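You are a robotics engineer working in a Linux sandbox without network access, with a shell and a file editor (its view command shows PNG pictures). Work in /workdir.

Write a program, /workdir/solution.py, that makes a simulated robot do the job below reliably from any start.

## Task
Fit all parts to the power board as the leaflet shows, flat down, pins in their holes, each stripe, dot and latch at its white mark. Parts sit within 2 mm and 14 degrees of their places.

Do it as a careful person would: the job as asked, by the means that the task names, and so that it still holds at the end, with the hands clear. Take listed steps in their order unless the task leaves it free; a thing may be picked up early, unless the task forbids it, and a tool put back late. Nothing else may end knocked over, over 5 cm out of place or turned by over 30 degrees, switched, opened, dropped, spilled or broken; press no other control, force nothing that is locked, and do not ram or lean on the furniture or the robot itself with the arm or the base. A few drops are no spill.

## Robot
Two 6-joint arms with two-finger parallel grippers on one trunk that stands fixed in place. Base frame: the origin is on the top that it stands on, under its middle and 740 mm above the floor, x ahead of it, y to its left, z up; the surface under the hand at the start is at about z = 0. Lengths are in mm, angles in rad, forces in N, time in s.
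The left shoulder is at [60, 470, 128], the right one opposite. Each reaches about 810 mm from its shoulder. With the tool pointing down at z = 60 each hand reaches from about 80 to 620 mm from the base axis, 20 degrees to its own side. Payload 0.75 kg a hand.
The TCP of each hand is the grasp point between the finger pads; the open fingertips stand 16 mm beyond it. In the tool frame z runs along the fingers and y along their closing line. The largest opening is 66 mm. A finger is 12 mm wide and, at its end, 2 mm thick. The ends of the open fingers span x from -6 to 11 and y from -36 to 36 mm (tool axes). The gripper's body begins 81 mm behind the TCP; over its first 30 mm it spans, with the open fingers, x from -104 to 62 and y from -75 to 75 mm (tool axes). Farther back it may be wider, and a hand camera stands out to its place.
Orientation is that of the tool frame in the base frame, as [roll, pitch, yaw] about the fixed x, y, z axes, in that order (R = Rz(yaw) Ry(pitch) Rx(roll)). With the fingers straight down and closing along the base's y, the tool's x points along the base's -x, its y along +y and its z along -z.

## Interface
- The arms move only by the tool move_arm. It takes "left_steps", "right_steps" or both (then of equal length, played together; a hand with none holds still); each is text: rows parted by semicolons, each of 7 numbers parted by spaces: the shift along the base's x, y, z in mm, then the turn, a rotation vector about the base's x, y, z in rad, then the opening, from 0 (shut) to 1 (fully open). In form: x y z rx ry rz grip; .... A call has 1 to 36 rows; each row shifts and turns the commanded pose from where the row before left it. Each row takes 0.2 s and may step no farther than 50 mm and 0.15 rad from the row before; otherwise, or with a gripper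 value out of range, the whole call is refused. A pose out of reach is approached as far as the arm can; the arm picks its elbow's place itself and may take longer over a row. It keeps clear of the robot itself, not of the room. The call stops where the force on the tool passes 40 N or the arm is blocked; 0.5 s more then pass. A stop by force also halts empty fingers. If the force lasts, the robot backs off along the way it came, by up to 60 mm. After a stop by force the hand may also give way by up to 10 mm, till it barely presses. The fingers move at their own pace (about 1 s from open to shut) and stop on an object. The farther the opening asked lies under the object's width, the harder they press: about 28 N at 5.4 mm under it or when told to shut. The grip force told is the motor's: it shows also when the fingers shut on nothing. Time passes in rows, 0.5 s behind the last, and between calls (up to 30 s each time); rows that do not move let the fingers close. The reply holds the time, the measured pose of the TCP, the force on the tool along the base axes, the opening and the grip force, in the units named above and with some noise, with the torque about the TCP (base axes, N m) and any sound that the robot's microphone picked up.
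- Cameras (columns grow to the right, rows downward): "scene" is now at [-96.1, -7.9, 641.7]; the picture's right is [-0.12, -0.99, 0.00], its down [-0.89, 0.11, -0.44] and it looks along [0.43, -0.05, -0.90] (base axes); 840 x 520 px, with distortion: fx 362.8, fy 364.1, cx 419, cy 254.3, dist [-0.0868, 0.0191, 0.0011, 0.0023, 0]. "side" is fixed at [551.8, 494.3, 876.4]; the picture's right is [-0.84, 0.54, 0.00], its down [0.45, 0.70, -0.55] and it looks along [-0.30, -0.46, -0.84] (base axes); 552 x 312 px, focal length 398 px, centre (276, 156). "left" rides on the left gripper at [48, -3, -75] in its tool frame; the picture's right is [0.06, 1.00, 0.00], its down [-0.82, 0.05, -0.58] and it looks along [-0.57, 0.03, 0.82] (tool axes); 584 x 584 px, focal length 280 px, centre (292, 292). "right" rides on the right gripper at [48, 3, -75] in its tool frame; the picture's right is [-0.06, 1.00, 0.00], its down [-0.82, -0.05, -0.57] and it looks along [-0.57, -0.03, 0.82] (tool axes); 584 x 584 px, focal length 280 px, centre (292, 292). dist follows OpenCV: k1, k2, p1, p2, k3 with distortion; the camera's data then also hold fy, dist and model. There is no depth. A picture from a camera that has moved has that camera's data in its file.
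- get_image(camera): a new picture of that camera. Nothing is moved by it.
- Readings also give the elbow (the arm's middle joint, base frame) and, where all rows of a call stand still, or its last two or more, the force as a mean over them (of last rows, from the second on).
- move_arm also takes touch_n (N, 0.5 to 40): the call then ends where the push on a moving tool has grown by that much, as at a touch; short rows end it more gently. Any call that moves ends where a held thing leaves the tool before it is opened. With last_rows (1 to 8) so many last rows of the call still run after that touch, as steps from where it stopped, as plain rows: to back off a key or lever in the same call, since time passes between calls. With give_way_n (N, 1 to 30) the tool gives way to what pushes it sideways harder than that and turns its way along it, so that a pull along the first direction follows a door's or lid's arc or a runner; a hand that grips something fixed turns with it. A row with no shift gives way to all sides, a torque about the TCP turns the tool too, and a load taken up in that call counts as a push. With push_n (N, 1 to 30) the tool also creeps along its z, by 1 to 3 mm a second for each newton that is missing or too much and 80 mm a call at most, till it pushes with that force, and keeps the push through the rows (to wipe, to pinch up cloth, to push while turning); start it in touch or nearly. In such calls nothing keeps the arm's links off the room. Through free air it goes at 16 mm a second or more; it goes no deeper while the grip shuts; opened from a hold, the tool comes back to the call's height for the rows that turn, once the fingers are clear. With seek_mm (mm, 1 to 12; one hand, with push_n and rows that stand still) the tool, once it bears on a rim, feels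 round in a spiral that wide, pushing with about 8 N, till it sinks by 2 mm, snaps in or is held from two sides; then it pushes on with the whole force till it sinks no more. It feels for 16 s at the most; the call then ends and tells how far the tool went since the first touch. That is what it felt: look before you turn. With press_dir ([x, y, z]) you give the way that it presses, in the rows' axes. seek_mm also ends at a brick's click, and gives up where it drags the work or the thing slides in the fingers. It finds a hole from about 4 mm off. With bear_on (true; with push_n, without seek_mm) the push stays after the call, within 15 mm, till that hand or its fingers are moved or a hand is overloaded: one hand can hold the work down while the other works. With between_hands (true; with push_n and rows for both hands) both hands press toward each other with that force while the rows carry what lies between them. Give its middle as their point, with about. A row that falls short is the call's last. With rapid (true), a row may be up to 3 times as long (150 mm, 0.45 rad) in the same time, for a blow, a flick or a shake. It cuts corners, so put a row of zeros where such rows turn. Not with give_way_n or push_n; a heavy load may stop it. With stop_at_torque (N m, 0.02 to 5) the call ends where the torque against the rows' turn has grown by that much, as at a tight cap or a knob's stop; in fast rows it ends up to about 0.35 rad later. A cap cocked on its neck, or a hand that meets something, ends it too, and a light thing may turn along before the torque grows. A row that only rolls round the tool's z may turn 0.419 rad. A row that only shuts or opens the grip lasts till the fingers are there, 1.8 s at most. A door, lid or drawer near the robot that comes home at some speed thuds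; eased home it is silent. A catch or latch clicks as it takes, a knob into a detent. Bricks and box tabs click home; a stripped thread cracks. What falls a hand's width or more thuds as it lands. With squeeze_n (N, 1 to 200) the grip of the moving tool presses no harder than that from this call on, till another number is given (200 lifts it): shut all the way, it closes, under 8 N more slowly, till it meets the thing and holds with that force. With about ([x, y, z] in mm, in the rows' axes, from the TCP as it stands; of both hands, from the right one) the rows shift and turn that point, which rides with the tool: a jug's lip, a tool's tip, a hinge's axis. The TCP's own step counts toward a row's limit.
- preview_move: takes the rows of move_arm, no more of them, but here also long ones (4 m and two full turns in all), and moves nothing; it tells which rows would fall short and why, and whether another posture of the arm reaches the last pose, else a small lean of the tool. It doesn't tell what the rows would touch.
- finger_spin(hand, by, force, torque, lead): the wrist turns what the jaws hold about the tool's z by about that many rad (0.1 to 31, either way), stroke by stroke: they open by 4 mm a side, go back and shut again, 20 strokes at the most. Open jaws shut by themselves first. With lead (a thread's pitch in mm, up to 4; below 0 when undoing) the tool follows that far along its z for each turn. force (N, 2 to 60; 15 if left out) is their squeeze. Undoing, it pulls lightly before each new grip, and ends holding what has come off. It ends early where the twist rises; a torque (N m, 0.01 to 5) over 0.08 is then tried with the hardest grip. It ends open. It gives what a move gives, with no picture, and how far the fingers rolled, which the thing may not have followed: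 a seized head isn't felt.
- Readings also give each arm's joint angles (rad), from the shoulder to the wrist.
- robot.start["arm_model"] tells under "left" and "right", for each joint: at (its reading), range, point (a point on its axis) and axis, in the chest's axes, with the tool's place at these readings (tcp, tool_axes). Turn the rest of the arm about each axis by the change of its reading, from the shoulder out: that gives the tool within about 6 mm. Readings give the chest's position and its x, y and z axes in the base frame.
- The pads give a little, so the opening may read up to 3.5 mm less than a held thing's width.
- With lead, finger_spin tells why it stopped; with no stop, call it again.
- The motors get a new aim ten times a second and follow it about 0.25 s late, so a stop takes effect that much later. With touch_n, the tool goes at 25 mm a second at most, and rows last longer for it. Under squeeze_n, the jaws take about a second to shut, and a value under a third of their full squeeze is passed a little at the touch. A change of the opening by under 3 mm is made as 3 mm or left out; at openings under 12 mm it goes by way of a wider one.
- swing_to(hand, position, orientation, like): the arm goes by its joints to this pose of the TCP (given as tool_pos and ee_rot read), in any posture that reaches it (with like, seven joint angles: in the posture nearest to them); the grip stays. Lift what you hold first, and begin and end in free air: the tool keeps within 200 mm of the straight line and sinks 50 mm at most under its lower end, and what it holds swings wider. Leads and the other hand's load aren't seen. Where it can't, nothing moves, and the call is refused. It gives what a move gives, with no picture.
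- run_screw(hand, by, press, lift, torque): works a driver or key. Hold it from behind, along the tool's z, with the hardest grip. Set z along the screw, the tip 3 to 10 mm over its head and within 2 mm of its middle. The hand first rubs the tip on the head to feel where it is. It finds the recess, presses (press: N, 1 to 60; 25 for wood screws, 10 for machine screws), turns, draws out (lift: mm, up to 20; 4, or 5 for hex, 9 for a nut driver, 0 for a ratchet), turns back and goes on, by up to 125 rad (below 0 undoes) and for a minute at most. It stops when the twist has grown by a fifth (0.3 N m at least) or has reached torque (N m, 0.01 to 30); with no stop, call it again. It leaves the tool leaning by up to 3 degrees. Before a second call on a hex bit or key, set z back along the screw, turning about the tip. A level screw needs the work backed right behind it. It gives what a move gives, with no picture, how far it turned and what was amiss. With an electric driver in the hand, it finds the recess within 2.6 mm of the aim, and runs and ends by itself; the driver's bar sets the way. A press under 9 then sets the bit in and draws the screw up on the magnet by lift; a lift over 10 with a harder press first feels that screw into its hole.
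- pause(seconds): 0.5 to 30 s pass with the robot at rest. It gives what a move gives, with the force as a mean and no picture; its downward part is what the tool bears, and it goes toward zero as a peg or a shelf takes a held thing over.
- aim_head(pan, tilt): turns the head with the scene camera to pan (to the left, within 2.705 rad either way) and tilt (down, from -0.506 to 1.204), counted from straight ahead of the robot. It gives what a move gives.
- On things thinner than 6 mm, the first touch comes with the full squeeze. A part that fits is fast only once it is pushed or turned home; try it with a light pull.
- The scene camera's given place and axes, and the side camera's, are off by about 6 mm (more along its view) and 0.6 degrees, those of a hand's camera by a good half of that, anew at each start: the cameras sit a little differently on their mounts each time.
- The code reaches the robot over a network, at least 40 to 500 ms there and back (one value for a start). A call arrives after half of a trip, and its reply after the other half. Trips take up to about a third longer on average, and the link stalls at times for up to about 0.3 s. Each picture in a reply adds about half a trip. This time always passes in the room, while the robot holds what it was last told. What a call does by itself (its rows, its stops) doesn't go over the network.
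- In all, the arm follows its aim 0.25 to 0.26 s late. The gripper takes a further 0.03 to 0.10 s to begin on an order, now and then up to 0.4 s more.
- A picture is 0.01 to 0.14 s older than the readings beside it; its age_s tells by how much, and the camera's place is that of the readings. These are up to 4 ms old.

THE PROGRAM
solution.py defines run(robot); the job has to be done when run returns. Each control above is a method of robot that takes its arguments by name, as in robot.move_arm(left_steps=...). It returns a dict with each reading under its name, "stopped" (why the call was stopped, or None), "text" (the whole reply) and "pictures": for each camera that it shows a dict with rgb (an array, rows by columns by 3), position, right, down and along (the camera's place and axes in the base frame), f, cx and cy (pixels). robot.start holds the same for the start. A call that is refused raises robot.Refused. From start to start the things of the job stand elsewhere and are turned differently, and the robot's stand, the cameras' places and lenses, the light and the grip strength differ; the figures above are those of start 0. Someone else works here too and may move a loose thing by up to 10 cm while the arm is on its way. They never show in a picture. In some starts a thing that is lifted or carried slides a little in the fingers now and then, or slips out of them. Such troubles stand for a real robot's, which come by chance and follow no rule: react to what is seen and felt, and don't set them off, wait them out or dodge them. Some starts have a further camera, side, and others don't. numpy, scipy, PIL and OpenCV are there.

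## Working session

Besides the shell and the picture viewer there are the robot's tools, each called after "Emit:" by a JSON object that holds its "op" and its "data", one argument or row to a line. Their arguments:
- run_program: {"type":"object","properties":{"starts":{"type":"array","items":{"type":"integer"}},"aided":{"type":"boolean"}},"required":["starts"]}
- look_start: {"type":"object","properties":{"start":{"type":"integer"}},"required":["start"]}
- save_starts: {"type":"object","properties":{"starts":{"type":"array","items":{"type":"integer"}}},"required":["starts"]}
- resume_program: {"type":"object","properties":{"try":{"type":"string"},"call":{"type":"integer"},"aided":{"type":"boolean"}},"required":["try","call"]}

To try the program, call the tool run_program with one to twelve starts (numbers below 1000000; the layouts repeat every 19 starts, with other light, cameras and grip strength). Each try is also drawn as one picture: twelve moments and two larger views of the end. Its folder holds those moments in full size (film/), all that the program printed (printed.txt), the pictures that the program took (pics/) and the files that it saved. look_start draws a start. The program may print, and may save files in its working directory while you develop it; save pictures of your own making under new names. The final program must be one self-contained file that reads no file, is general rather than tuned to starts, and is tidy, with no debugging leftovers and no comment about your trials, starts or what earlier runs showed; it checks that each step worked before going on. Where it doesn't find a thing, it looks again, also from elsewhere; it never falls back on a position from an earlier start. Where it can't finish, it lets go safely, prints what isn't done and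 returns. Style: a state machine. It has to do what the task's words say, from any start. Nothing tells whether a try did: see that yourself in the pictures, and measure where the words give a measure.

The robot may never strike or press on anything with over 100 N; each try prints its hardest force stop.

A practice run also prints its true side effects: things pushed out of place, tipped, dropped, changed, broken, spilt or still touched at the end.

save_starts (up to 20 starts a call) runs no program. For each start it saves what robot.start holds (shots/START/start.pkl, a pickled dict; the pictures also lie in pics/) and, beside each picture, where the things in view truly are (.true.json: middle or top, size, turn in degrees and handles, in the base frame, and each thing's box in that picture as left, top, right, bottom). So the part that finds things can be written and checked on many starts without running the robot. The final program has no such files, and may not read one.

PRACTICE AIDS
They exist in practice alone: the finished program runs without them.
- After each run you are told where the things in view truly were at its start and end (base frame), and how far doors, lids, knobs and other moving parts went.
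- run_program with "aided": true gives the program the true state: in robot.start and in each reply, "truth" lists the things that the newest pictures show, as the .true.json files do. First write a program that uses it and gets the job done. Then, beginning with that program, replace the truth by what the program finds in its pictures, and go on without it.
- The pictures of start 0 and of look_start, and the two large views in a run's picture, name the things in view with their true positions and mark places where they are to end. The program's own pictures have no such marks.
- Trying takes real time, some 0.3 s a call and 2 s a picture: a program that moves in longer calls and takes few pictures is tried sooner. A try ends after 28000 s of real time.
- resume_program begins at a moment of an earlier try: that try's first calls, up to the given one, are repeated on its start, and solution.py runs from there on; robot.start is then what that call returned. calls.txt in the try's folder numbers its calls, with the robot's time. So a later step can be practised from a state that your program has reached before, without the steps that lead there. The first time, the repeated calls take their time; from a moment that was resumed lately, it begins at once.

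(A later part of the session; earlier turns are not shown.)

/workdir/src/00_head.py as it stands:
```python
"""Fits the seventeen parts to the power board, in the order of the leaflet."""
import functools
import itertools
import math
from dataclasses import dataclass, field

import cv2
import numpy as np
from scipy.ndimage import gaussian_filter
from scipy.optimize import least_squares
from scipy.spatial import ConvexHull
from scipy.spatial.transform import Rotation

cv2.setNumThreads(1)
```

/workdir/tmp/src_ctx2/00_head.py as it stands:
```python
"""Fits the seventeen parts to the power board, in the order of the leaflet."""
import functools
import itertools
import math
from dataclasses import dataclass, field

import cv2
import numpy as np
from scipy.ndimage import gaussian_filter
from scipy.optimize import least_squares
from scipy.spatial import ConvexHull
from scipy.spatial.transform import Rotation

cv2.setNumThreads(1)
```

```bash
cd /workdir; ls; ls dev dev/src 2>/dev/null; wc -l dev/src/* src/* 2>/dev/null
```

```text
dev
pics
runs
shots
solution.py
src
start0
tmp
dev:
__pycache__
build.py
core.py
data.py
drv.py
go.sh
harness.py
kin.py
x1.py
x2.py
x3.py
x4.py
xcommon.py
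    16 src/00_head.py
   175 src/10_geometry.py
   207 src/20_board.py
   246 src/30_parts.py
    53 src/35_colours.py
   276 src/40_vision.py
   126 src/45_room.py
   247 src/50_arm.py
   126 src/55_survey.py
   234 src/60_plan.py
   426 src/70_job.py
  2132 total
```

```bash
cd /workdir/src; cat 00_head.py 10_geometry.py 20_board.py
```

```text
"""Fits the seventeen parts to the power board, in the order of the leaflet."""
import collections
import functools
import itertools
import math
from dataclasses import dataclass

import cv2
import numpy as np
from scipy.ndimage import gaussian_filter
from scipy.optimize import least_squares
from scipy.spatial import ConvexHull
from scipy.spatial.transform import Rotation

cv2.setNumThreads(1)
def note(*a, **k): pass #D


# ---------------------------------------------------------------- geometry

EX, EY, EZ = np.eye(3)


def about(axis, angle):
    """The turn about the x, y or z axis; like most functions here, it takes arrays as well."""
    R, i, j = np.zeros(np.shape(angle) + (3, 3)), (axis + 1) % 3, (axis + 2) % 3
    R[..., axis, axis] = 1
    R[..., i, i] = R[..., j, j] = np.cos(angle)
    R[..., j, i] = np.sin(angle)
    R[..., i, j] = -R[..., j, i]
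    return R


rx, ry, rz = (functools.partial(about, axis) for axis in range(3))


def turn(vector):
    return cv2.Rodrigues(np.asarray(vector, float))[0]


def turn_vector(R):
    return Rotation.from_matrix(R).as_rotvec()


def turn_onto(a, b):
    """The least turn that takes the direction a to the direction b."""
    return Rotation.align_vectors(b, a)[0].as_matrix()


def pose(R=np.eye(3), p=(0, 0, 0)):
    T = np.zeros(np.broadcast_shapes(np.shape(R)[:-2], np.shape(p)[:-1]) + (4, 4))
    T[..., :3, :3], T[..., :3, 3], T[..., 3, 3] = R, p, 1
    return T


def inv(T):
    return np.linalg.inv(T)


def carry(T, points):
    shift = T[..., None, :3, 3] if np.ndim(points) > 1 else T[..., :3, 3]
    return np.asarray(points, float) @ np.swapaxes(T[..., :3, :3], -1, -2) + shift


def grid(*values):
    """All combinations of these values, one flat array for each."""
    return [axis.ravel() for axis in np.meshgrid(*values, indexing='ij')]


def small(x):
    """The pose made of a shift and a rotation vector."""
    return pose(turn(x[3:6]), x[:3])


def moved(T, shift=(0, 0, 0), spin=(0, 0, 0)):
    """T shifted along, and turned in its place about, the base's axes."""
    return pose(turn(spin) @ T[..., :3, :3], T[..., :3, 3] + shift)


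def gap(A, B):
    """The shift and the turn, in the base's axes, that lead from B to A."""
    return np.r_[A[:3, 3] - B[:3, 3], turn_vector(A[:3, :3] @ B[:3, :3].T)]


def norm(v):
    return float(np.linalg.norm(v))


def lengths(vectors):
    return np.linalg.norm(vectors, axis=-1)


def unit(v):
    return np.asarray(v, float) / lengths(v)[..., None]


def wrap(angle):
    return (angle + np.pi) % (2 * np.pi) - np.pi


def yaw_of(T):
    return math.atan2(T[1, 0], T[0, 0])


# ---------------------------------------------------------------- the arms' build

SIDES = {'left': 1.0, 'right': -1.0}
# The ranges in which the joints are used: clear of the robot itself and of singular postures.
JOINT_MIN = np.array([-0.5, -0.75, 0.36, -1.9, 0.2, -2.95])
JOINT_MAX = np.array([1.31, 1.16, 2.7, 1.9, 2.12, 2.95])
UPPER_ARM, FOREARM, HAND = np.array([59.55, 0, 300.0]), 300.0, 199.7
DOWN = np.diag([-1.0, 1.0, -1.0])


def shoulder(side):
    return np.array([60.0, 470.0 * side, 128.0])


def links(side, q):
    """The tool's pose, the elbow and the wrist at the joint angles q."""
    upper = rz(-side * q[..., 0]) @ ry(q[..., 1])
    fore = upper @ ry(q[..., 2])
    elbow = shoulder(side) + upper @ UPPER_ARM
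    wrist = elbow + fore[..., 2] * FOREARM
    R = fore @ rz(-side * q[..., 3]) @ ry(q[..., 4]) @ rz(-side * q[..., 5])
    return pose(R, wrist + R[..., 2] * HAND), elbow, wrist


def forward(side, q):
    return links(side, q)[0]


def inverse(side, T):
    """The joint angles that give the tool pose T; they hold a NaN where it is too far."""
    w = T[..., :3, 3] - T[..., :3, 2] * HAND - shoulder(side)
    upper, crook = norm(UPPER_ARM), math.atan2(UPPER_ARM[0], UPPER_ARM[2])
    cosine = (lengths(w) ** 2 - upper ** 2 - FOREARM ** 2) / (2 * upper * FOREARM)
    waist, bend = np.arctan2(w[..., 1], w[..., 0]), np.arccos(np.where(abs(cosine) > 1, np.nan, cosine))
    lean = (np.arctan2(lengths(w[..., :2]), w[..., 2]) - crook
            - np.arctan2(FOREARM * np.sin(bend), upper + FOREARM * cosine))
    M = ry(-lean - bend - crook) @ rz(-waist) @ T[..., :3, :3]
    return np.stack([-side * waist, lean, bend + crook, -side * np.arctan2(M[..., 1, 2], M[..., 0, 2]),
                     np.arccos(M[..., 2, 2].clip(-1, 1)), -side * np.arctan2(M[..., 2, 1], -M[..., 2, 0])], -1)


def camera_mount(side):
    """The hand camera's pose in the tool frame, by the drawing."""
    return pose(rz(math.radians(90 - 3.42 * side)) @ rx(math.radians(-35.11)), (48, -2.9 * side, -75))


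# ---------------------------------------------------------------- pictures

class View:
    """A picture without distortion, and the pose of its camera."""

    def __init__(self, picture):
        self.rgb = np.ascontiguousarray(picture['rgb'])
        self.f, self.centre = picture['f'], np.array([picture['cx'], picture['cy']]) - 0.5
        if picture.get('dist') is not None:
            K = np.array([[self.f, 0, self.centre[0]], [0, self.f, self.centre[1]], [0, 0, 1]])
            raw = K.copy()
            raw[1, 1] = picture['fy']
            self.rgb = cv2.undistort(self.rgb, raw, np.asarray(picture['dist'], float), None, K)
        axes = np.array([picture['right'], picture['down'], picture['along']]).T
        self.told = pose(Rotation.from_matrix(axes).as_matrix(), picture['position'])
        self.pose, self.gain, self.tool, self.opening = self.told, np.ones(3), None, 0.0
        self.size = np.array(self.rgb.shape[1::-1])

    def project(self, points, camera=None):
        camera = self.pose if camera is None else camera
        local = (points - camera[:3, 3]) @ camera[:3, :3]
        return local[..., :2] / np.maximum(local[..., 2:], 1.0) * self.f + self.centre

    def rays(self, pixels):
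        flat = (np.asarray(pixels, float) - self.centre) / self.f
        return np.concatenate([flat, np.ones_like(flat[..., :1])], -1) @ self.pose[:3, :3].T

    def ground(self, pixels, z):
        """Where these pixels lie if they are at the height z."""
        rays = self.rays(pixels)
        return self.pose[:3, 3] + rays * (z - self.pose[2, 3]) / np.minimum(rays[..., 2:], -1e-3)

    def holds(self, pixels, margin=2):
        return ((pixels >= margin) & (pixels <= self.size - 1 - margin)).all(-1)

    def flatten(self, image, plane, half, step):
        """The image as seen square onto a plane (rows along its y), and where it is valid."""
        u, v = (np.arange(-round(h / step), round(h / step) + 1) * step for h in half)
        points = plane[:3, 3] + u[None, :, None] * plane[:3, 0] + v[:, None, None] * plane[:3, 1]
        pixels = self.project(points).astype(np.float32)
        return cv2.remap(image, pixels, None, cv2.INTER_LINEAR), self.holds(pixels)


# ---------------------------------------------------------------- the board

BOARD_Z = 24.0
BOARD_HALF = np.array([120.0, 75.0])


@dataclass(frozen=True)
class Place:
    """A footprint: the part's kind, its middle on the board and its turn in degrees."""
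    label: str
    kind: str
    at: tuple
    angle: float = 0.0

    @property
    def pose(self):
        return pose(rz(math.radians(self.angle)), (*self.at, 0))


PLACES = [
    Place('CN1', 'mains connector', (-100, -52)),
    Place('CN2', 'output connector', (103, 32), -90),
    Place('CN3', 'backlight connector', (103, -32), -90),
    Place('L2', 'drum choke', (26, -50)),
    Place('K1', 'relay', (-60, 6)),
    Place('L1', 'line choke', (-99, 40)),
    Place('CX1', 'film capacitor', (-99, -8)),
    Place('CX2', 'film capacitor', (-60, 52)),
    Place('T1', 'large transformer', (26, -2)),
    Place('T2', 'small transformer', (-58, -46)),
    Place('C2', 'small capacitor', (69, 51)),
    Place('C3', 'small capacitor', (69, 17)),
    Place('C4', 'small capacitor', (69, -17), 180),
    Place('C5', 'small capacitor', (69, -51), 180),
    Place('C1', 'bulk capacitor', (-16, 40), 90),
    Place('D1', 'heat sink', (28, 52)),
    Place('Q1', 'heat sink', (-16, -16)),
]


def row_of(count, pitch, y=0.0):
    return [((k - (count - 1) / 2) * pitch, y) for k in range(count)]


PINS = {
    'mains connector': row_of(2, 8),
    'output connector': row_of(4, 6),
    'backlight connector': row_of(3, 6),
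    'drum choke': row_of(2, 6),
    'relay': [(-3, 5), (7, 5), (-7, 0), (7, -5)],
    'line choke': row_of(2, 13, 5) + row_of(2, 13, -5),
    'film capacitor': row_of(2, 22.5),
    'large transformer': row_of(4, 5, 12) + row_of(2, 20, -12),
    'small transformer': row_of(3, 5, 7) + row_of(2, 10, -7),
    'small capacitor': row_of(2, 5),
    'bulk capacitor': row_of(2, 10),
    'heat sink': row_of(2, 26, 1) + row_of(3, 5.45, -6),
}
FRAMES = {
    'mains connector': (18, 12), 'output connector': (28, 12), 'backlight connector': (22, 12),
    'relay': (21, 18), 'line choke': (24, 19), 'film capacitor': (28, 13),
    'large transformer': (34, 32), 'small transformer': (22, 22), 'heat sink': (36, 20),
}
RINGS = {'drum choke': 8.5, 'small capacitor': 8.5, 'bulk capacitor': 14.5}
TABS = {'mains connector': (-3, 6, 3, 9.5), 'output connector': (-3, 6, 3, 9.5),
        'backlight connector': (-3, 6, 3, 9.5), 'relay': (-13.5, -6, -10.5, 6)}
DOTS = {'large transformer': (-8, -18.2), 'small transformer': (-5, -13.2)}


def corners_of(x0, y0, x1, y1):
    return [(x0, y0), (x1, y0), (x1, y1), (x0, y1)]


class Print:
    """The white print of the board, drawn from its list of places, and its match to pictures."""
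    HALF = BOARD_HALF + 12

    def __init__(self):
        step = 0.1
        sheet = np.full([2 * round(h / step) + 1 for h in self.HALF[::-1]], 200, np.uint8)
        keys = []

        def fill(T, outline, value):
            points = (carry(T, np.c_[outline, np.zeros(len(outline))])[:, :2] + self.HALF) / step
            cv2.fillPoly(sheet, [np.round(points * 16).astype(np.int32)], value, cv2.LINE_8, 4)

        def disc(centre, radius, start=0.0, end=2 * np.pi):
            angles = np.linspace(start, end, 60)
            return np.add(centre, radius * np.c_[np.cos(angles), np.sin(angles)])

        fill(pose(), corners_of(*-BOARD_HALF, *BOARD_HALF), 50)
        for place in PLACES:
            T, kind, spots = place.pose, place.kind, list(PINS[place.kind])
            if kind in FRAMES:
                half = np.array(FRAMES[kind]) / 2
                fill(T, corners_of(*(-half - 0.3), *(half + 0.3)), 250)
                fill(T, corners_of(*(-half + 0.4), *(half - 0.4)), 50)
                spots += corners_of(*-half, *half)
            else:
                fill(T, disc((0, 0), RINGS[kind] + 0.3), 250)
                fill(T, disc((0, 0), RINGS[kind] - 0.4), 50)
                if kind != 'drum choke':
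                    fill(T, disc((0, 0), RINGS[kind], np.pi / 2, 1.5 * np.pi), 250)
                    spots += [(0, RINGS[kind]), (0, -RINGS[kind])]
            if kind in TABS:
                fill(T, corners_of(*TABS[kind]), 250)
            if kind in DOTS:
                fill(T, disc(DOTS[kind], 1.6), 250)
            for pin in PINS[kind]:
                fill(T, disc(pin, 1.8), 200)
                fill(T, disc(pin, 0.9), 15)
            keys += list(carry(T, np.c_[spots, np.zeros(len(spots))]))
        self.keys = np.array(keys)
        self.middles = np.array([place.pose[:3, 3] for place in PLACES])
        sheet = sheet.astype(np.float32)
        self.sheets = {n * step: cv2.GaussianBlur(sheet, (0, 0), 2.5 + 0.35 * n)[::n, ::n].copy()
                       for n in (5, 10, 30)}

    @staticmethod
    def whiteness(rgb):
        """0 on the board's brown, 1 on all that is white, grey or blue."""
        rgb = cv2.GaussianBlur(rgb.astype(np.float32), (0, 0), 0.6) + 6
        return np.clip((rgb[..., 2] / rgb[..., 0] - 0.4) / 0.4, 0, 1)

    def search(self, view, guess, reach, angles, scales=(1.0,)):
        """The best fit of the whole print near a guess: its score, pose and apparent scale."""
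        step, best = 3.0, (-1.0, guess, 1.0)
        sheet, image = self.sheets[step], self.whiteness(view.rgb)
        for angle, scale in itertools.product(angles, scales):
            plane = guess @ pose(rz(angle))
            flat, valid = view.flatten(image, plane, (self.HALF + reach) * scale, step * scale / 2)
            flat[~valid] = 0.5
            scores = cv2.matchTemplate(cv2.pyrDown(flat), sheet, cv2.TM_CCOEFF_NORMED)
            _, score, _, at = cv2.minMaxLoc(scores)
            if score > best[0]:
                shift = (np.array(at) * step - reach) * scale
                best = (score, plane @ pose(p=(*shift, 0)), scale)
        return best

    def marks(self, view, board, coarse, reach):
        """Points of the print and the pixels where they show, sought within reach of their guess."""
        step, radius, keys = (1.0, 17, self.middles) if coarse else (0.5, 9, self.keys)
        blue = view.rgb[..., 2].astype(np.float32)
        if coarse:
            blue = cv2.GaussianBlur(blue, (0, 0), 0.8)
        slack = math.ceil(reach / step)
        flat, valid = view.flatten(blue, board, self.HALF + slack * step, step)
        points, found = [], []
        for key in keys:
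            x, y = np.round((key[:2] + self.HALF) / step).astype(int) - radius
            side = 2 * radius + 1
            window = np.s_[y:y + side + 2 * slack, x:x + side + 2 * slack]
            if not valid[y + slack:y + slack + side, x + slack:x + slack + side].all():
                continue
            scores = cv2.matchTemplate(flat[window], self.sheets[step][y:y + side, x:x + side],
                                       cv2.TM_CCOEFF_NORMED)
            _, score, _, (i, j) = cv2.minMaxLoc(scores)
            if score < (0.5 if coarse else 0.75) or not (0 < i < 2 * slack and 0 < j < 2 * slack):
                continue
            peak = [0.5 * (a - c) / min(a - 2 * b + c, -1e-6)
                    for a, b, c in (scores[j, i - 1:i + 2], scores[j - 1:j + 2, i])]
            points.append(key)
            found.append(key + [*((np.array([i, j]) + peak - slack) * step), 0])
        if not points:
            return np.zeros((0, 3)), np.zeros((0, 2))
        return np.array(points), view.project(carry(board, found))

    def register(self, view, board, doubt):
        """Moves the view's camera, within its doubt (mm, rad), so that the print fits the picture.

        Gives the points of the print that fit and their pixels."""
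        prior = view.pose
        stages = [(True, 9), (True, 4)] * (doubt[0] > 4) + [(False, 3)] + [(False, 1.5)]
        x = np.zeros(6)
        for coarse, reach in stages:
            points, pixels = self.marks(view, board, coarse, reach)
            if len(points) < 4:
                view.pose = prior
                return points[:0], pixels[:0]
            world, noise = carry(board, points), 1.5 if coarse else 0.3

            def misses(x):
                return view.project(world, prior @ small(x)) - pixels

            x = least_squares(lambda x: np.r_[misses(x).ravel() / noise, x / np.repeat(doubt, 3)], x,
                              loss='soft_l1', x_scale=np.repeat([1, 0.005], 3), ftol=1e-4).x
            view.pose = prior @ small(x)
        good = np.linalg.norm(misses(x), axis=1) < 1.0
        return points[good], pixels[good]

    def track(self, view, board, near, reach):
        """The board's pose, slid so that its print fits the view near this point, and how many marks fit."""
        points, pixels = self.marks(view, board, False, reach)
        if len(points) < 3:
            return board, 0
        points = carry(board, points)
        misses, levers = (view.ground(pixels, BOARD_Z) - points)[:, :2], np.cross(EZ, points - near)[:, :2]
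        A = np.concatenate([np.broadcast_to(np.eye(2), (len(points), 2, 2)), levers[..., None]], 2)
        weights, x = 1 / (0.2 ** 2 + (0.004 * lengths(levers)) ** 2), np.r_[np.median(misses, axis=0), 0]
        for width in (1.5, 0.8, 0.5, 0.4):
            trust = weights / (1 + (lengths(A @ x - misses) / width) ** 2) ** 2
            x = np.linalg.solve(np.einsum('n,nki,nkj->ij', trust, A, A) + np.diag([1, 1, 1e4]),
                                np.einsum('n,nki,nk->i', trust, A, misses))
        slide = pose(rz(x[2]), near + (*x[:2], 0)) @ pose(p=-near)
        return slide @ board, int((lengths(A @ x - misses) < 0.6).sum())
```

```bash
cd /workdir/src; cat 30_parts.py 35_colours.py
```

```text
# ---------------------------------------------------------------- the parts' shapes

PIN_LENGTH = 4.0


@dataclass
class Solid:
    """A convex solid between two rings of corners, with the colours of its sides and ends."""
    low: np.ndarray
    high: np.ndarray
    sides: list
    ends: tuple
    smooth: bool = False

    def faces(self):
        """Corners, outward normal and colour of each side, then of the two ends."""
        middle = (self.low + self.high).mean(0) / 2
        rings = [np.array([self.low[k - 1], self.low[k], self.high[k], self.high[k - 1]])
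                 for k in range(len(self.low))] + [self.low, self.high]
        for ring, colour in zip(rings, [*self.sides, *self.ends]):
            normal = unit(np.cross(ring[1] - ring[0], ring[2] - ring[1]))
            yield ring, normal * np.sign(normal @ (ring[0] - middle)), colour


def prism(outline, low, high, colour, axis=2, ends=None, smooth=False):
    rings = [np.insert(np.array(outline, float), axis, level, axis=1) for level in (low, high)]
    sides = [colour] * len(outline) if isinstance(colour, str) else colour
    return Solid(*rings, sides, ends or (sides[0], sides[0]), smooth)


def box(x0, x1, y0, y1, z0, z1, colour):
    return prism(corners_of(x0, y0, x1, y1), z0, z1, colour)


def drum(centre, radius, low, high, colour, axis=2, ends=None, count=24):
    angles = (np.arange(count) + 0.5) * 2 * np.pi / count
    outline = np.add(centre, radius * (1 + 3 / count ** 2) * np.c_[np.cos(angles), np.sin(angles)])
    return prism(outline, low, high, colour, axis, ends, smooth=True)


class Blocker:
    """Tells where rays meet a set of solids."""

    def __init__(self, solids):
        faces = [list(solid.faces()) for solid in solids]
        self.normals = np.array([n for group in faces for _, n, _ in group], np.float32)
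        self.levels = np.array([n @ ring[0] for group in faces for ring, n, _ in group], np.float32)
        self.firsts = np.cumsum([0] + [len(group) for group in faces[:-1]])

    def entries(self, origins, directions):
        """How far along each ray it enters a solid first; infinite where it meets none."""
        room = self.levels - origins.astype(np.float32) @ self.normals.T
        rate = directions.astype(np.float32) @ self.normals.T + np.float32(1e-9)
        reach = room / rate
        enter = np.maximum.reduceat(np.where(rate < 0, reach, 0), self.firsts, axis=1).clip(0)
        leave = np.minimum.reduceat(np.where(rate > 0, reach, np.inf), self.firsts, axis=1)
        return np.where(enter < leave, enter, np.inf).min(1)

    def inside(self, points, skin=0.0):
        """For each point and solid, whether the point lies in the solid."""
        return np.maximum.reduceat(points @ self.normals.T - self.levels, self.firsts, axis=1) < skin


def spread_directions(count):
    k = np.arange(count) + 0.5
    z, angle = 1 - 2 * k / count, k * 2.399963
    return np.c_[np.sqrt(1 - z * z) * np.cos(angle), np.sqrt(1 - z * z) * np.sin(angle), z]


def even_pick(weights, count):
    total = np.cumsum(weights)
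    return np.searchsorted(total, (np.arange(count) * 0.618034 + 0.3) % 1 * total[-1])


class Shape:
    """A kind of part, with its pins down from z = 0, as samples of its faces, edges and pins."""
    DIRECTIONS = spread_directions(150)

    def __init__(self, kind, solids, half, is_round=False, two_way=False, mark=(0, 0, 0, 0),
                 sides=(EX, -EX, EY, -EY), poor=1.7):
        self.kind, self.round, self.two_way, self.mark = kind, is_round, two_way, mark
        self.sides, self.poor = sides, poor  # that it lies well on; the quality under which a fit is doubted
        self.low, self.high = np.array(half[0], float), np.array(half[1], float)
        self.middle, self.size = (self.low + self.high) / 2, self.high - self.low
        self.radius = norm(self.size) / 2 + 1
        self.blocker = Blocker(solids)
        self.pins = np.array([(x, y, z) for x, y in PINS[kind] for z in (-1.0, -1.8, -2.6, -3.2)])
        tips = [(x, y, -PIN_LENGTH) for x, y in PINS[kind]]
        self.hull = np.vstack([ring for solid in solids for ring in (solid.low, solid.high)] + [tips])
        self.hull = self.hull[ConvexHull(self.hull).vertices]
        self.bulk = Blocker(solids + [box(x - 0.6, x + 0.6, y - 0.6, y + 0.6, -PIN_LENGTH, 0, 'metal')
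                                      for x, y in PINS[kind]])
        self.sample_faces(solids, max(1.0, self.radius / 16))
        self.sample_edges(solids, max(1.0, self.radius / 16))
        self.few = even_pick(self.areas, 200)
        self.sketches = [np.array(column) for column in zip(*map(self.sketch, self.DIRECTIONS))]

    def sample_faces(self, solids, pitch):
        samples = []
        for ring, normal, colour in (face for solid in solids for face in solid.faces()):
            u = unit(ring[1] - ring[0])
            axes = np.array([u, np.cross(normal, u)])
            flat = ((ring - ring[0]) @ axes.T).astype(np.float32)
            low, span = flat.min(0), np.ptp(flat, axis=0)
            if span.min() < 0.3:
                continue
            counts = np.maximum(1, np.round(span / pitch)).astype(int)
            for cell in np.ndindex(*counts):
                at = low + (np.array(cell) + 0.5) * span / counts
                if len(ring) == 4 or cv2.pointPolygonTest(flat, tuple(at), False) > 0:
                    samples.append((ring[0] + at @ axes, normal, np.prod(span / counts), colour))
        dots, normals, areas, colours = (np.array(column) for column in zip(*samples))
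        free = ~self.blocker.inside(dots + 0.05 * normals).any(1)
        self.dots, self.normals, self.areas = dots[free], normals[free], areas[free]
        self.areas *= np.where(colours[free] == 'white', self.stress(self.dots), 1)
        self.colours, self.paint = np.unique(colours[free], return_inverse=True)

    def sample_edges(self, solids, pitch):
        samples = []
        for number, solid in enumerate(solids):
            faces, count = list(solid.faces()), len(solid.low)
            thin = norm(solid.high[0] - solid.low[0]) < 0.3
            for k in range(count):
                lines = [(solid.high[k - 1], solid.high[k], faces[k], faces[-1], False)]
                if not thin:
                    after = faces[(k + 1) % count]
                    lines += [(solid.low[k - 1], solid.low[k], faces[k], faces[-2], False),
                              (solid.low[k], solid.high[k], faces[k], after,
                               solid.smooth and faces[k][2] == after[2])]
                for a, b, one, other, soft in lines:
                    steps = max(1, round(norm(b - a) / pitch))
                    samples += [(a + (b - a) * (t + 0.5) / steps, (b - a) / steps, one[1], other[1], soft,
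                                 one[2] != other[2] or thin, number) for t in range(steps)]
        *columns, owner = (np.array(column) for column in zip(*samples))
        colours = np.array([solid.sides[0] for solid in solids])
        met = self.blocker.inside(columns[0], 0.02) & (owner[:, None] != np.arange(len(solids)))
        seam = (met & (colours[owner, None] == colours)).any(1) & ~columns[5]
        self.edges, self.along, self.one, self.other, self.soft, self.painted = (c[~seam] for c in columns)

    def stress(self, points):
        """A weight that favours the small mark which tells the part's way round."""
        return 1 + 2.0 * (np.linalg.norm(points - self.mark[:3], axis=1) < self.mark[3])

    def seen(self, points, normals, eye):
        """How squarely each point faces the eye; 0 where it is hidden."""
        toward = eye - points
        toward /= np.linalg.norm(toward, axis=1, keepdims=True)
        facing = (toward * normals).sum(1).clip(0)
        front = facing > 0
        facing[front] *= np.isinf(self.blocker.entries(points[front] + 0.15 * normals[front], toward[front]))
        return facing

    def lines(self, eye):
        """The edge and pin samples that show from the eye: places, directions, weights, which are pins."""
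        toward = eye - self.edges
        toward /= np.linalg.norm(toward, axis=1, keepdims=True)
        a, b = (toward * self.one).sum(1) > 0, (toward * self.other).sum(1) > 0
        index = np.flatnonzero((a != b) | (a & ~self.soft))
        lifted = self.edges + 0.12 * (a[:, None] * self.one + b[:, None] * self.other) + 0.2 * toward
        index = index[np.isinf(self.blocker.entries(lifted[index], toward[index]))]
        pins = self.pins[np.isinf(self.blocker.entries(self.pins, eye - self.pins))]
        weight = np.r_[(np.where((a != b) | self.painted, 1, 0.4) * self.stress(self.edges))[index],
                       np.full(len(pins), 3.0)]
        return (np.vstack([self.edges[index], pins]), np.vstack([self.along[index], np.tile(EZ, (len(pins), 1))]),
                weight, np.arange(len(weight)) >= len(index))

    def sketch(self, direction):
        """A few samples that stand for the part's look from a direction."""
        normals, eye = self.normals[self.few], 1e4 * direction
        free = (self.seen(self.dots[self.few], normals, eye) > 0) | (normals @ direction <= 0)
        points, along, weight, _ = self.lines(eye)
        weight = weight * np.linalg.norm(np.cross(along, direction), axis=1)
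        some = even_pick(weight, 80)
        return (free, points[some].T.astype(np.float32), along[some].T.astype(np.float32),
                weight.sum() / len(some))

    def look_alikes(self):
        """Turns about its middle that leave its outline much the same."""
        if self.round:
            turns = [rx(flip) @ rz(spin) for flip in (0, np.pi) for spin in np.arange(12) * np.pi / 6]
        else:
            turns = [R for R in np.round(Rotation.create_group('O').as_matrix())
                     if np.abs(np.abs(R) @ self.size / self.size - 1).max() < 0.45]
        return [pose(R, self.middle - R @ self.middle) for R in turns]


def connector(kind, length, colour):
    x = length / 2
    solids = [box(0.05 - x, x - 0.05, -4.95, 4.95, 0.5, 13.9, colour), box(-2.9, 2.9, 4.95, 7, 7.3, 13.5, colour),
              box(1.25 - x, x - 1.25, -3.75, 3.75, 13.9, 14, 'dark ' + colour)]
    return Shape(kind, solids, ((-x, -5, 0), (x, 5, 14)), mark=(0, 7, 10.4, 3.6), sides=[-EY])


def capacitor(kind, radius, height, colour, stripe):
    sleeve = [stripe if abs(k - 12) <= 2 else colour for k in range(24)]
    body = drum((0, 0), radius - 0.2, 0.6, height - 0.6, sleeve, ends=('black', colour))
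    rim = body.high[9:15, :2]
    solids = [body, drum((0, 0), 0.72 * radius, height - 0.15, height, 'metal'),
              prism([*rim, 0.74 * rim[-1], 0.74 * rim[0]], height - 0.6, height - 0.5, stripe)]
    return Shape(kind, solids, ((-radius, -radius, 0), (radius, radius, height)), is_round=True)


def transformer(kind, size, colour):
    x, y, z = size[0] / 2, size[1] / 2, size[2]
    half = [(0.65 * x, 4.8), (0.65 * x, z - 1.8), (0.65 * x - 1.4, z - 0.4)]
    dot = (-0.33 * x, -0.445 * y)
    solids = [box(-0.84 * x, 0.84 * x, 0.1 - y, y - 0.1, 0, 3.2, 'black'),
              prism(half + [(-a, b) for a, b in half[::-1]], 2.6 - y, y - 2.6, colour, axis=1),
              box(0.1 - x, x - 0.1, -0.41 * y, 0.41 * y, 3.2, 0.83 * z, 'ferrite'),
              box(-x, x, -0.29 * y, 0.29 * y, 3.2, 0.83 * z + 0.1, colour),
              drum(dot, 1.95, z - 0.3, z - 0.2, 'white', count=10)]
    solids += [box(-0.84 * x, 0.84 * x, level - 0.85, level + 0.85, 3.2, 0.67 * z, 'black')
               for level in (0.95 - y, y - 0.95)]
    return Shape(kind, solids, ((-x, -y, 0), (x, y, z)), mark=(*dot, z, 2.3), sides=[EY, -EY])


@functools.cache
def shapes():
    choke = [box(-10.9, 10.9, -8.4, 8.4, 0, 3.4, 'black'), box(-10.9, 10.9, -1.9, 1.9, 19.4, 21.6, 'ferrite')]
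    choke += [box(x - 0.55, x + 0.55, -8.2, 8.2, 3.4, 20, 'black') for x in (-8.5, 0, 8.5)]
    choke += [box(x - 0.9, x + 0.9, -1.9, 1.9, 3.4, 19.4, 'ferrite') for x in (-10, 10)]
    choke += [drum((0, 12), 7.35, x, x + 7.4, 'copper', axis=0, count=12) for x in (-7.95, 0.55)]
    sink = [box(-17, 17, -3.5, -0.2, 0, 32.3, 'aluminium'), box(-7.7, 7.7, -8.3, -3.5, 3.3, 24, 'black'),
            drum((0, 19), 2.8, -8.3, -9.6, 'metal', axis=1, count=10)]
    sink += [box(x - 0.8, x + 0.8, -0.2, 8.6, 0, 32.3, 'aluminium') for x in np.linspace(-16.2, 16.2, 7)]
    relay = [box(-9.3, 9.3, -7.8, 7.8, 0.2, 15.8, 'blue'), box(-9.1, -5.8, -6.3, 6.3, 15.8, 15.9, 'white')]
    kinds = [
        connector('mains connector', 16, 'cream'),
        connector('output connector', 26, 'green'),
        connector('backlight connector', 20, 'red'),
        Shape('drum choke', [drum((0, 0), 6.1, 0.3, 16, 'black')], ((-6.5, -6.5, 0), (6.5, 6.5, 16)),
              is_round=True, two_way=True),
        Shape('relay', relay, ((-9.5, -8, 0), (9.5, 8, 16))),
        Shape('line choke', choke, ((-11, -8.5, 0), (11, 8.5, 22)), two_way=True, sides=[EY, -EY]),
        Shape('film capacitor', [box(-12.9, 12.9, -5.4, 5.4, 0.2, 19.9, 'yellow')],
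              ((-13, -5.5, 0), (13, 5.5, 20)), two_way=True, sides=[EY, -EY]),
        transformer('large transformer', (32, 30, 26), 'amber'),
        transformer('small transformer', (20, 20, 18), 'teal'),
        capacitor('small capacitor', 6.5, 22, 'leaf', 'gold'),
        capacitor('bulk capacitor', 12.5, 35.5, 'brown', 'grey'),
        Shape('heat sink', sink, ((-17, -3.5, 0), (17, 8.5, 32.3)), sides=[EY], poor=1.1),
    ]
    return {shape.kind: shape for shape in kinds}


# ---------------------------------------------------------------- colours

BOARD_BROWN = np.array([165.0, 122.0, 68.0])
# A surface's usual RGB in a picture balanced on the board's brown.
PALETTE = {
    'cream': (192, 173, 144), 'dark cream': (70, 62, 50), 'green': (42, 100, 47), 'dark green': (8, 30, 7),
    'red': (150, 42, 29), 'dark red': (50, 6, 2), 'black': (30, 26, 23), 'ferrite': (42, 37, 33),
    'blue': (31, 63, 118), 'white': (206, 190, 170), 'yellow': (182, 139, 15), 'amber': (165, 119, 17),
    'copper': (80, 26, 4), 'teal': (41, 99, 88), 'leaf': (30, 64, 34), 'gold': (135, 108, 46),
    'brown': (60, 35, 24), 'grey': (150, 135, 120), 'metal': (150, 138, 126), 'aluminium': (140, 128, 119),
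    'table': (71, 94, 72), 'mat': (74, 93, 117), 'foam': (170, 113, 108), 'paper': (190, 174, 150),
    'board': (165, 122, 68), 'cloth': (180, 92, 40),
}
MIRRORS = ('metal', 'aluminium')
TONE_BINS, TONE_STEP, TONE_LOW = (20, 56, 56), np.array([0.16, 0.06, 0.06]), np.array([2.7, -1.5, -2.0])


def tones(rgb):
    """Logarithms of the brightness, of red over green and of blue over green."""
    logs = np.log(np.asarray(rgb, np.float32) + 12)
    return np.stack([logs.mean(-1), logs[..., 0] - logs[..., 1], logs[..., 2] - logs[..., 1]], -1)


def tone_bins(rgb):
    cells = np.clip(((tones(rgb) - TONE_LOW) / TONE_STEP).astype(int), 0, np.array(TONE_BINS) - 1)
    return np.ravel_multi_index(np.moveaxis(cells, -1, 0), TONE_BINS)


def tone_shares(rgb, blur=(0.7, 0.6, 0.6)):
    counts = np.bincount(tone_bins(rgb).ravel(), minlength=np.prod(TONE_BINS)).astype(np.float32)
    return gaussian_filter(counts.reshape(TONE_BINS), blur).ravel() / max(1, counts.sum())


@functools.cache
def likelihood(colour):
    """How often a surface shows each tone, under shade, gloss, noise and an unsure balance."""
    rng, count = np.random.default_rng(0), 60000
    dark, tint = (0.55, 0.065) if colour in MIRRORS else (0.33, 0.04)
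    light = np.exp(rng.normal(0, 0.2, (count, 1)) + dark * (0.7 - rng.exponential(1, (count, 1))))
    light[:count // 4] *= 2 if colour in MIRRORS else 1
    shade = light * np.exp(rng.normal(0, tint, (count, 3))) * PALETTE[colour]
    gloss = light * rng.lognormal(2.9, 0.95, (count, 1)) * [1.08, 1, 0.9]
    shown = (shade ** 2.2 + gloss ** 2.2) ** (1 / 2.2) + rng.normal(0, 2, (count, 3))
    return tone_shares(np.clip(shown, 0, 255 * np.exp(rng.normal(0, 0.1, (count, 1)))))


@functools.cache
def backdrop():
    """How often each tone shows on anything else."""
    return sum(share * likelihood(colour) for colour, share in
               dict(table=0.27, mat=0.27, foam=0.27, paper=0.1, black=0.09).items())
```

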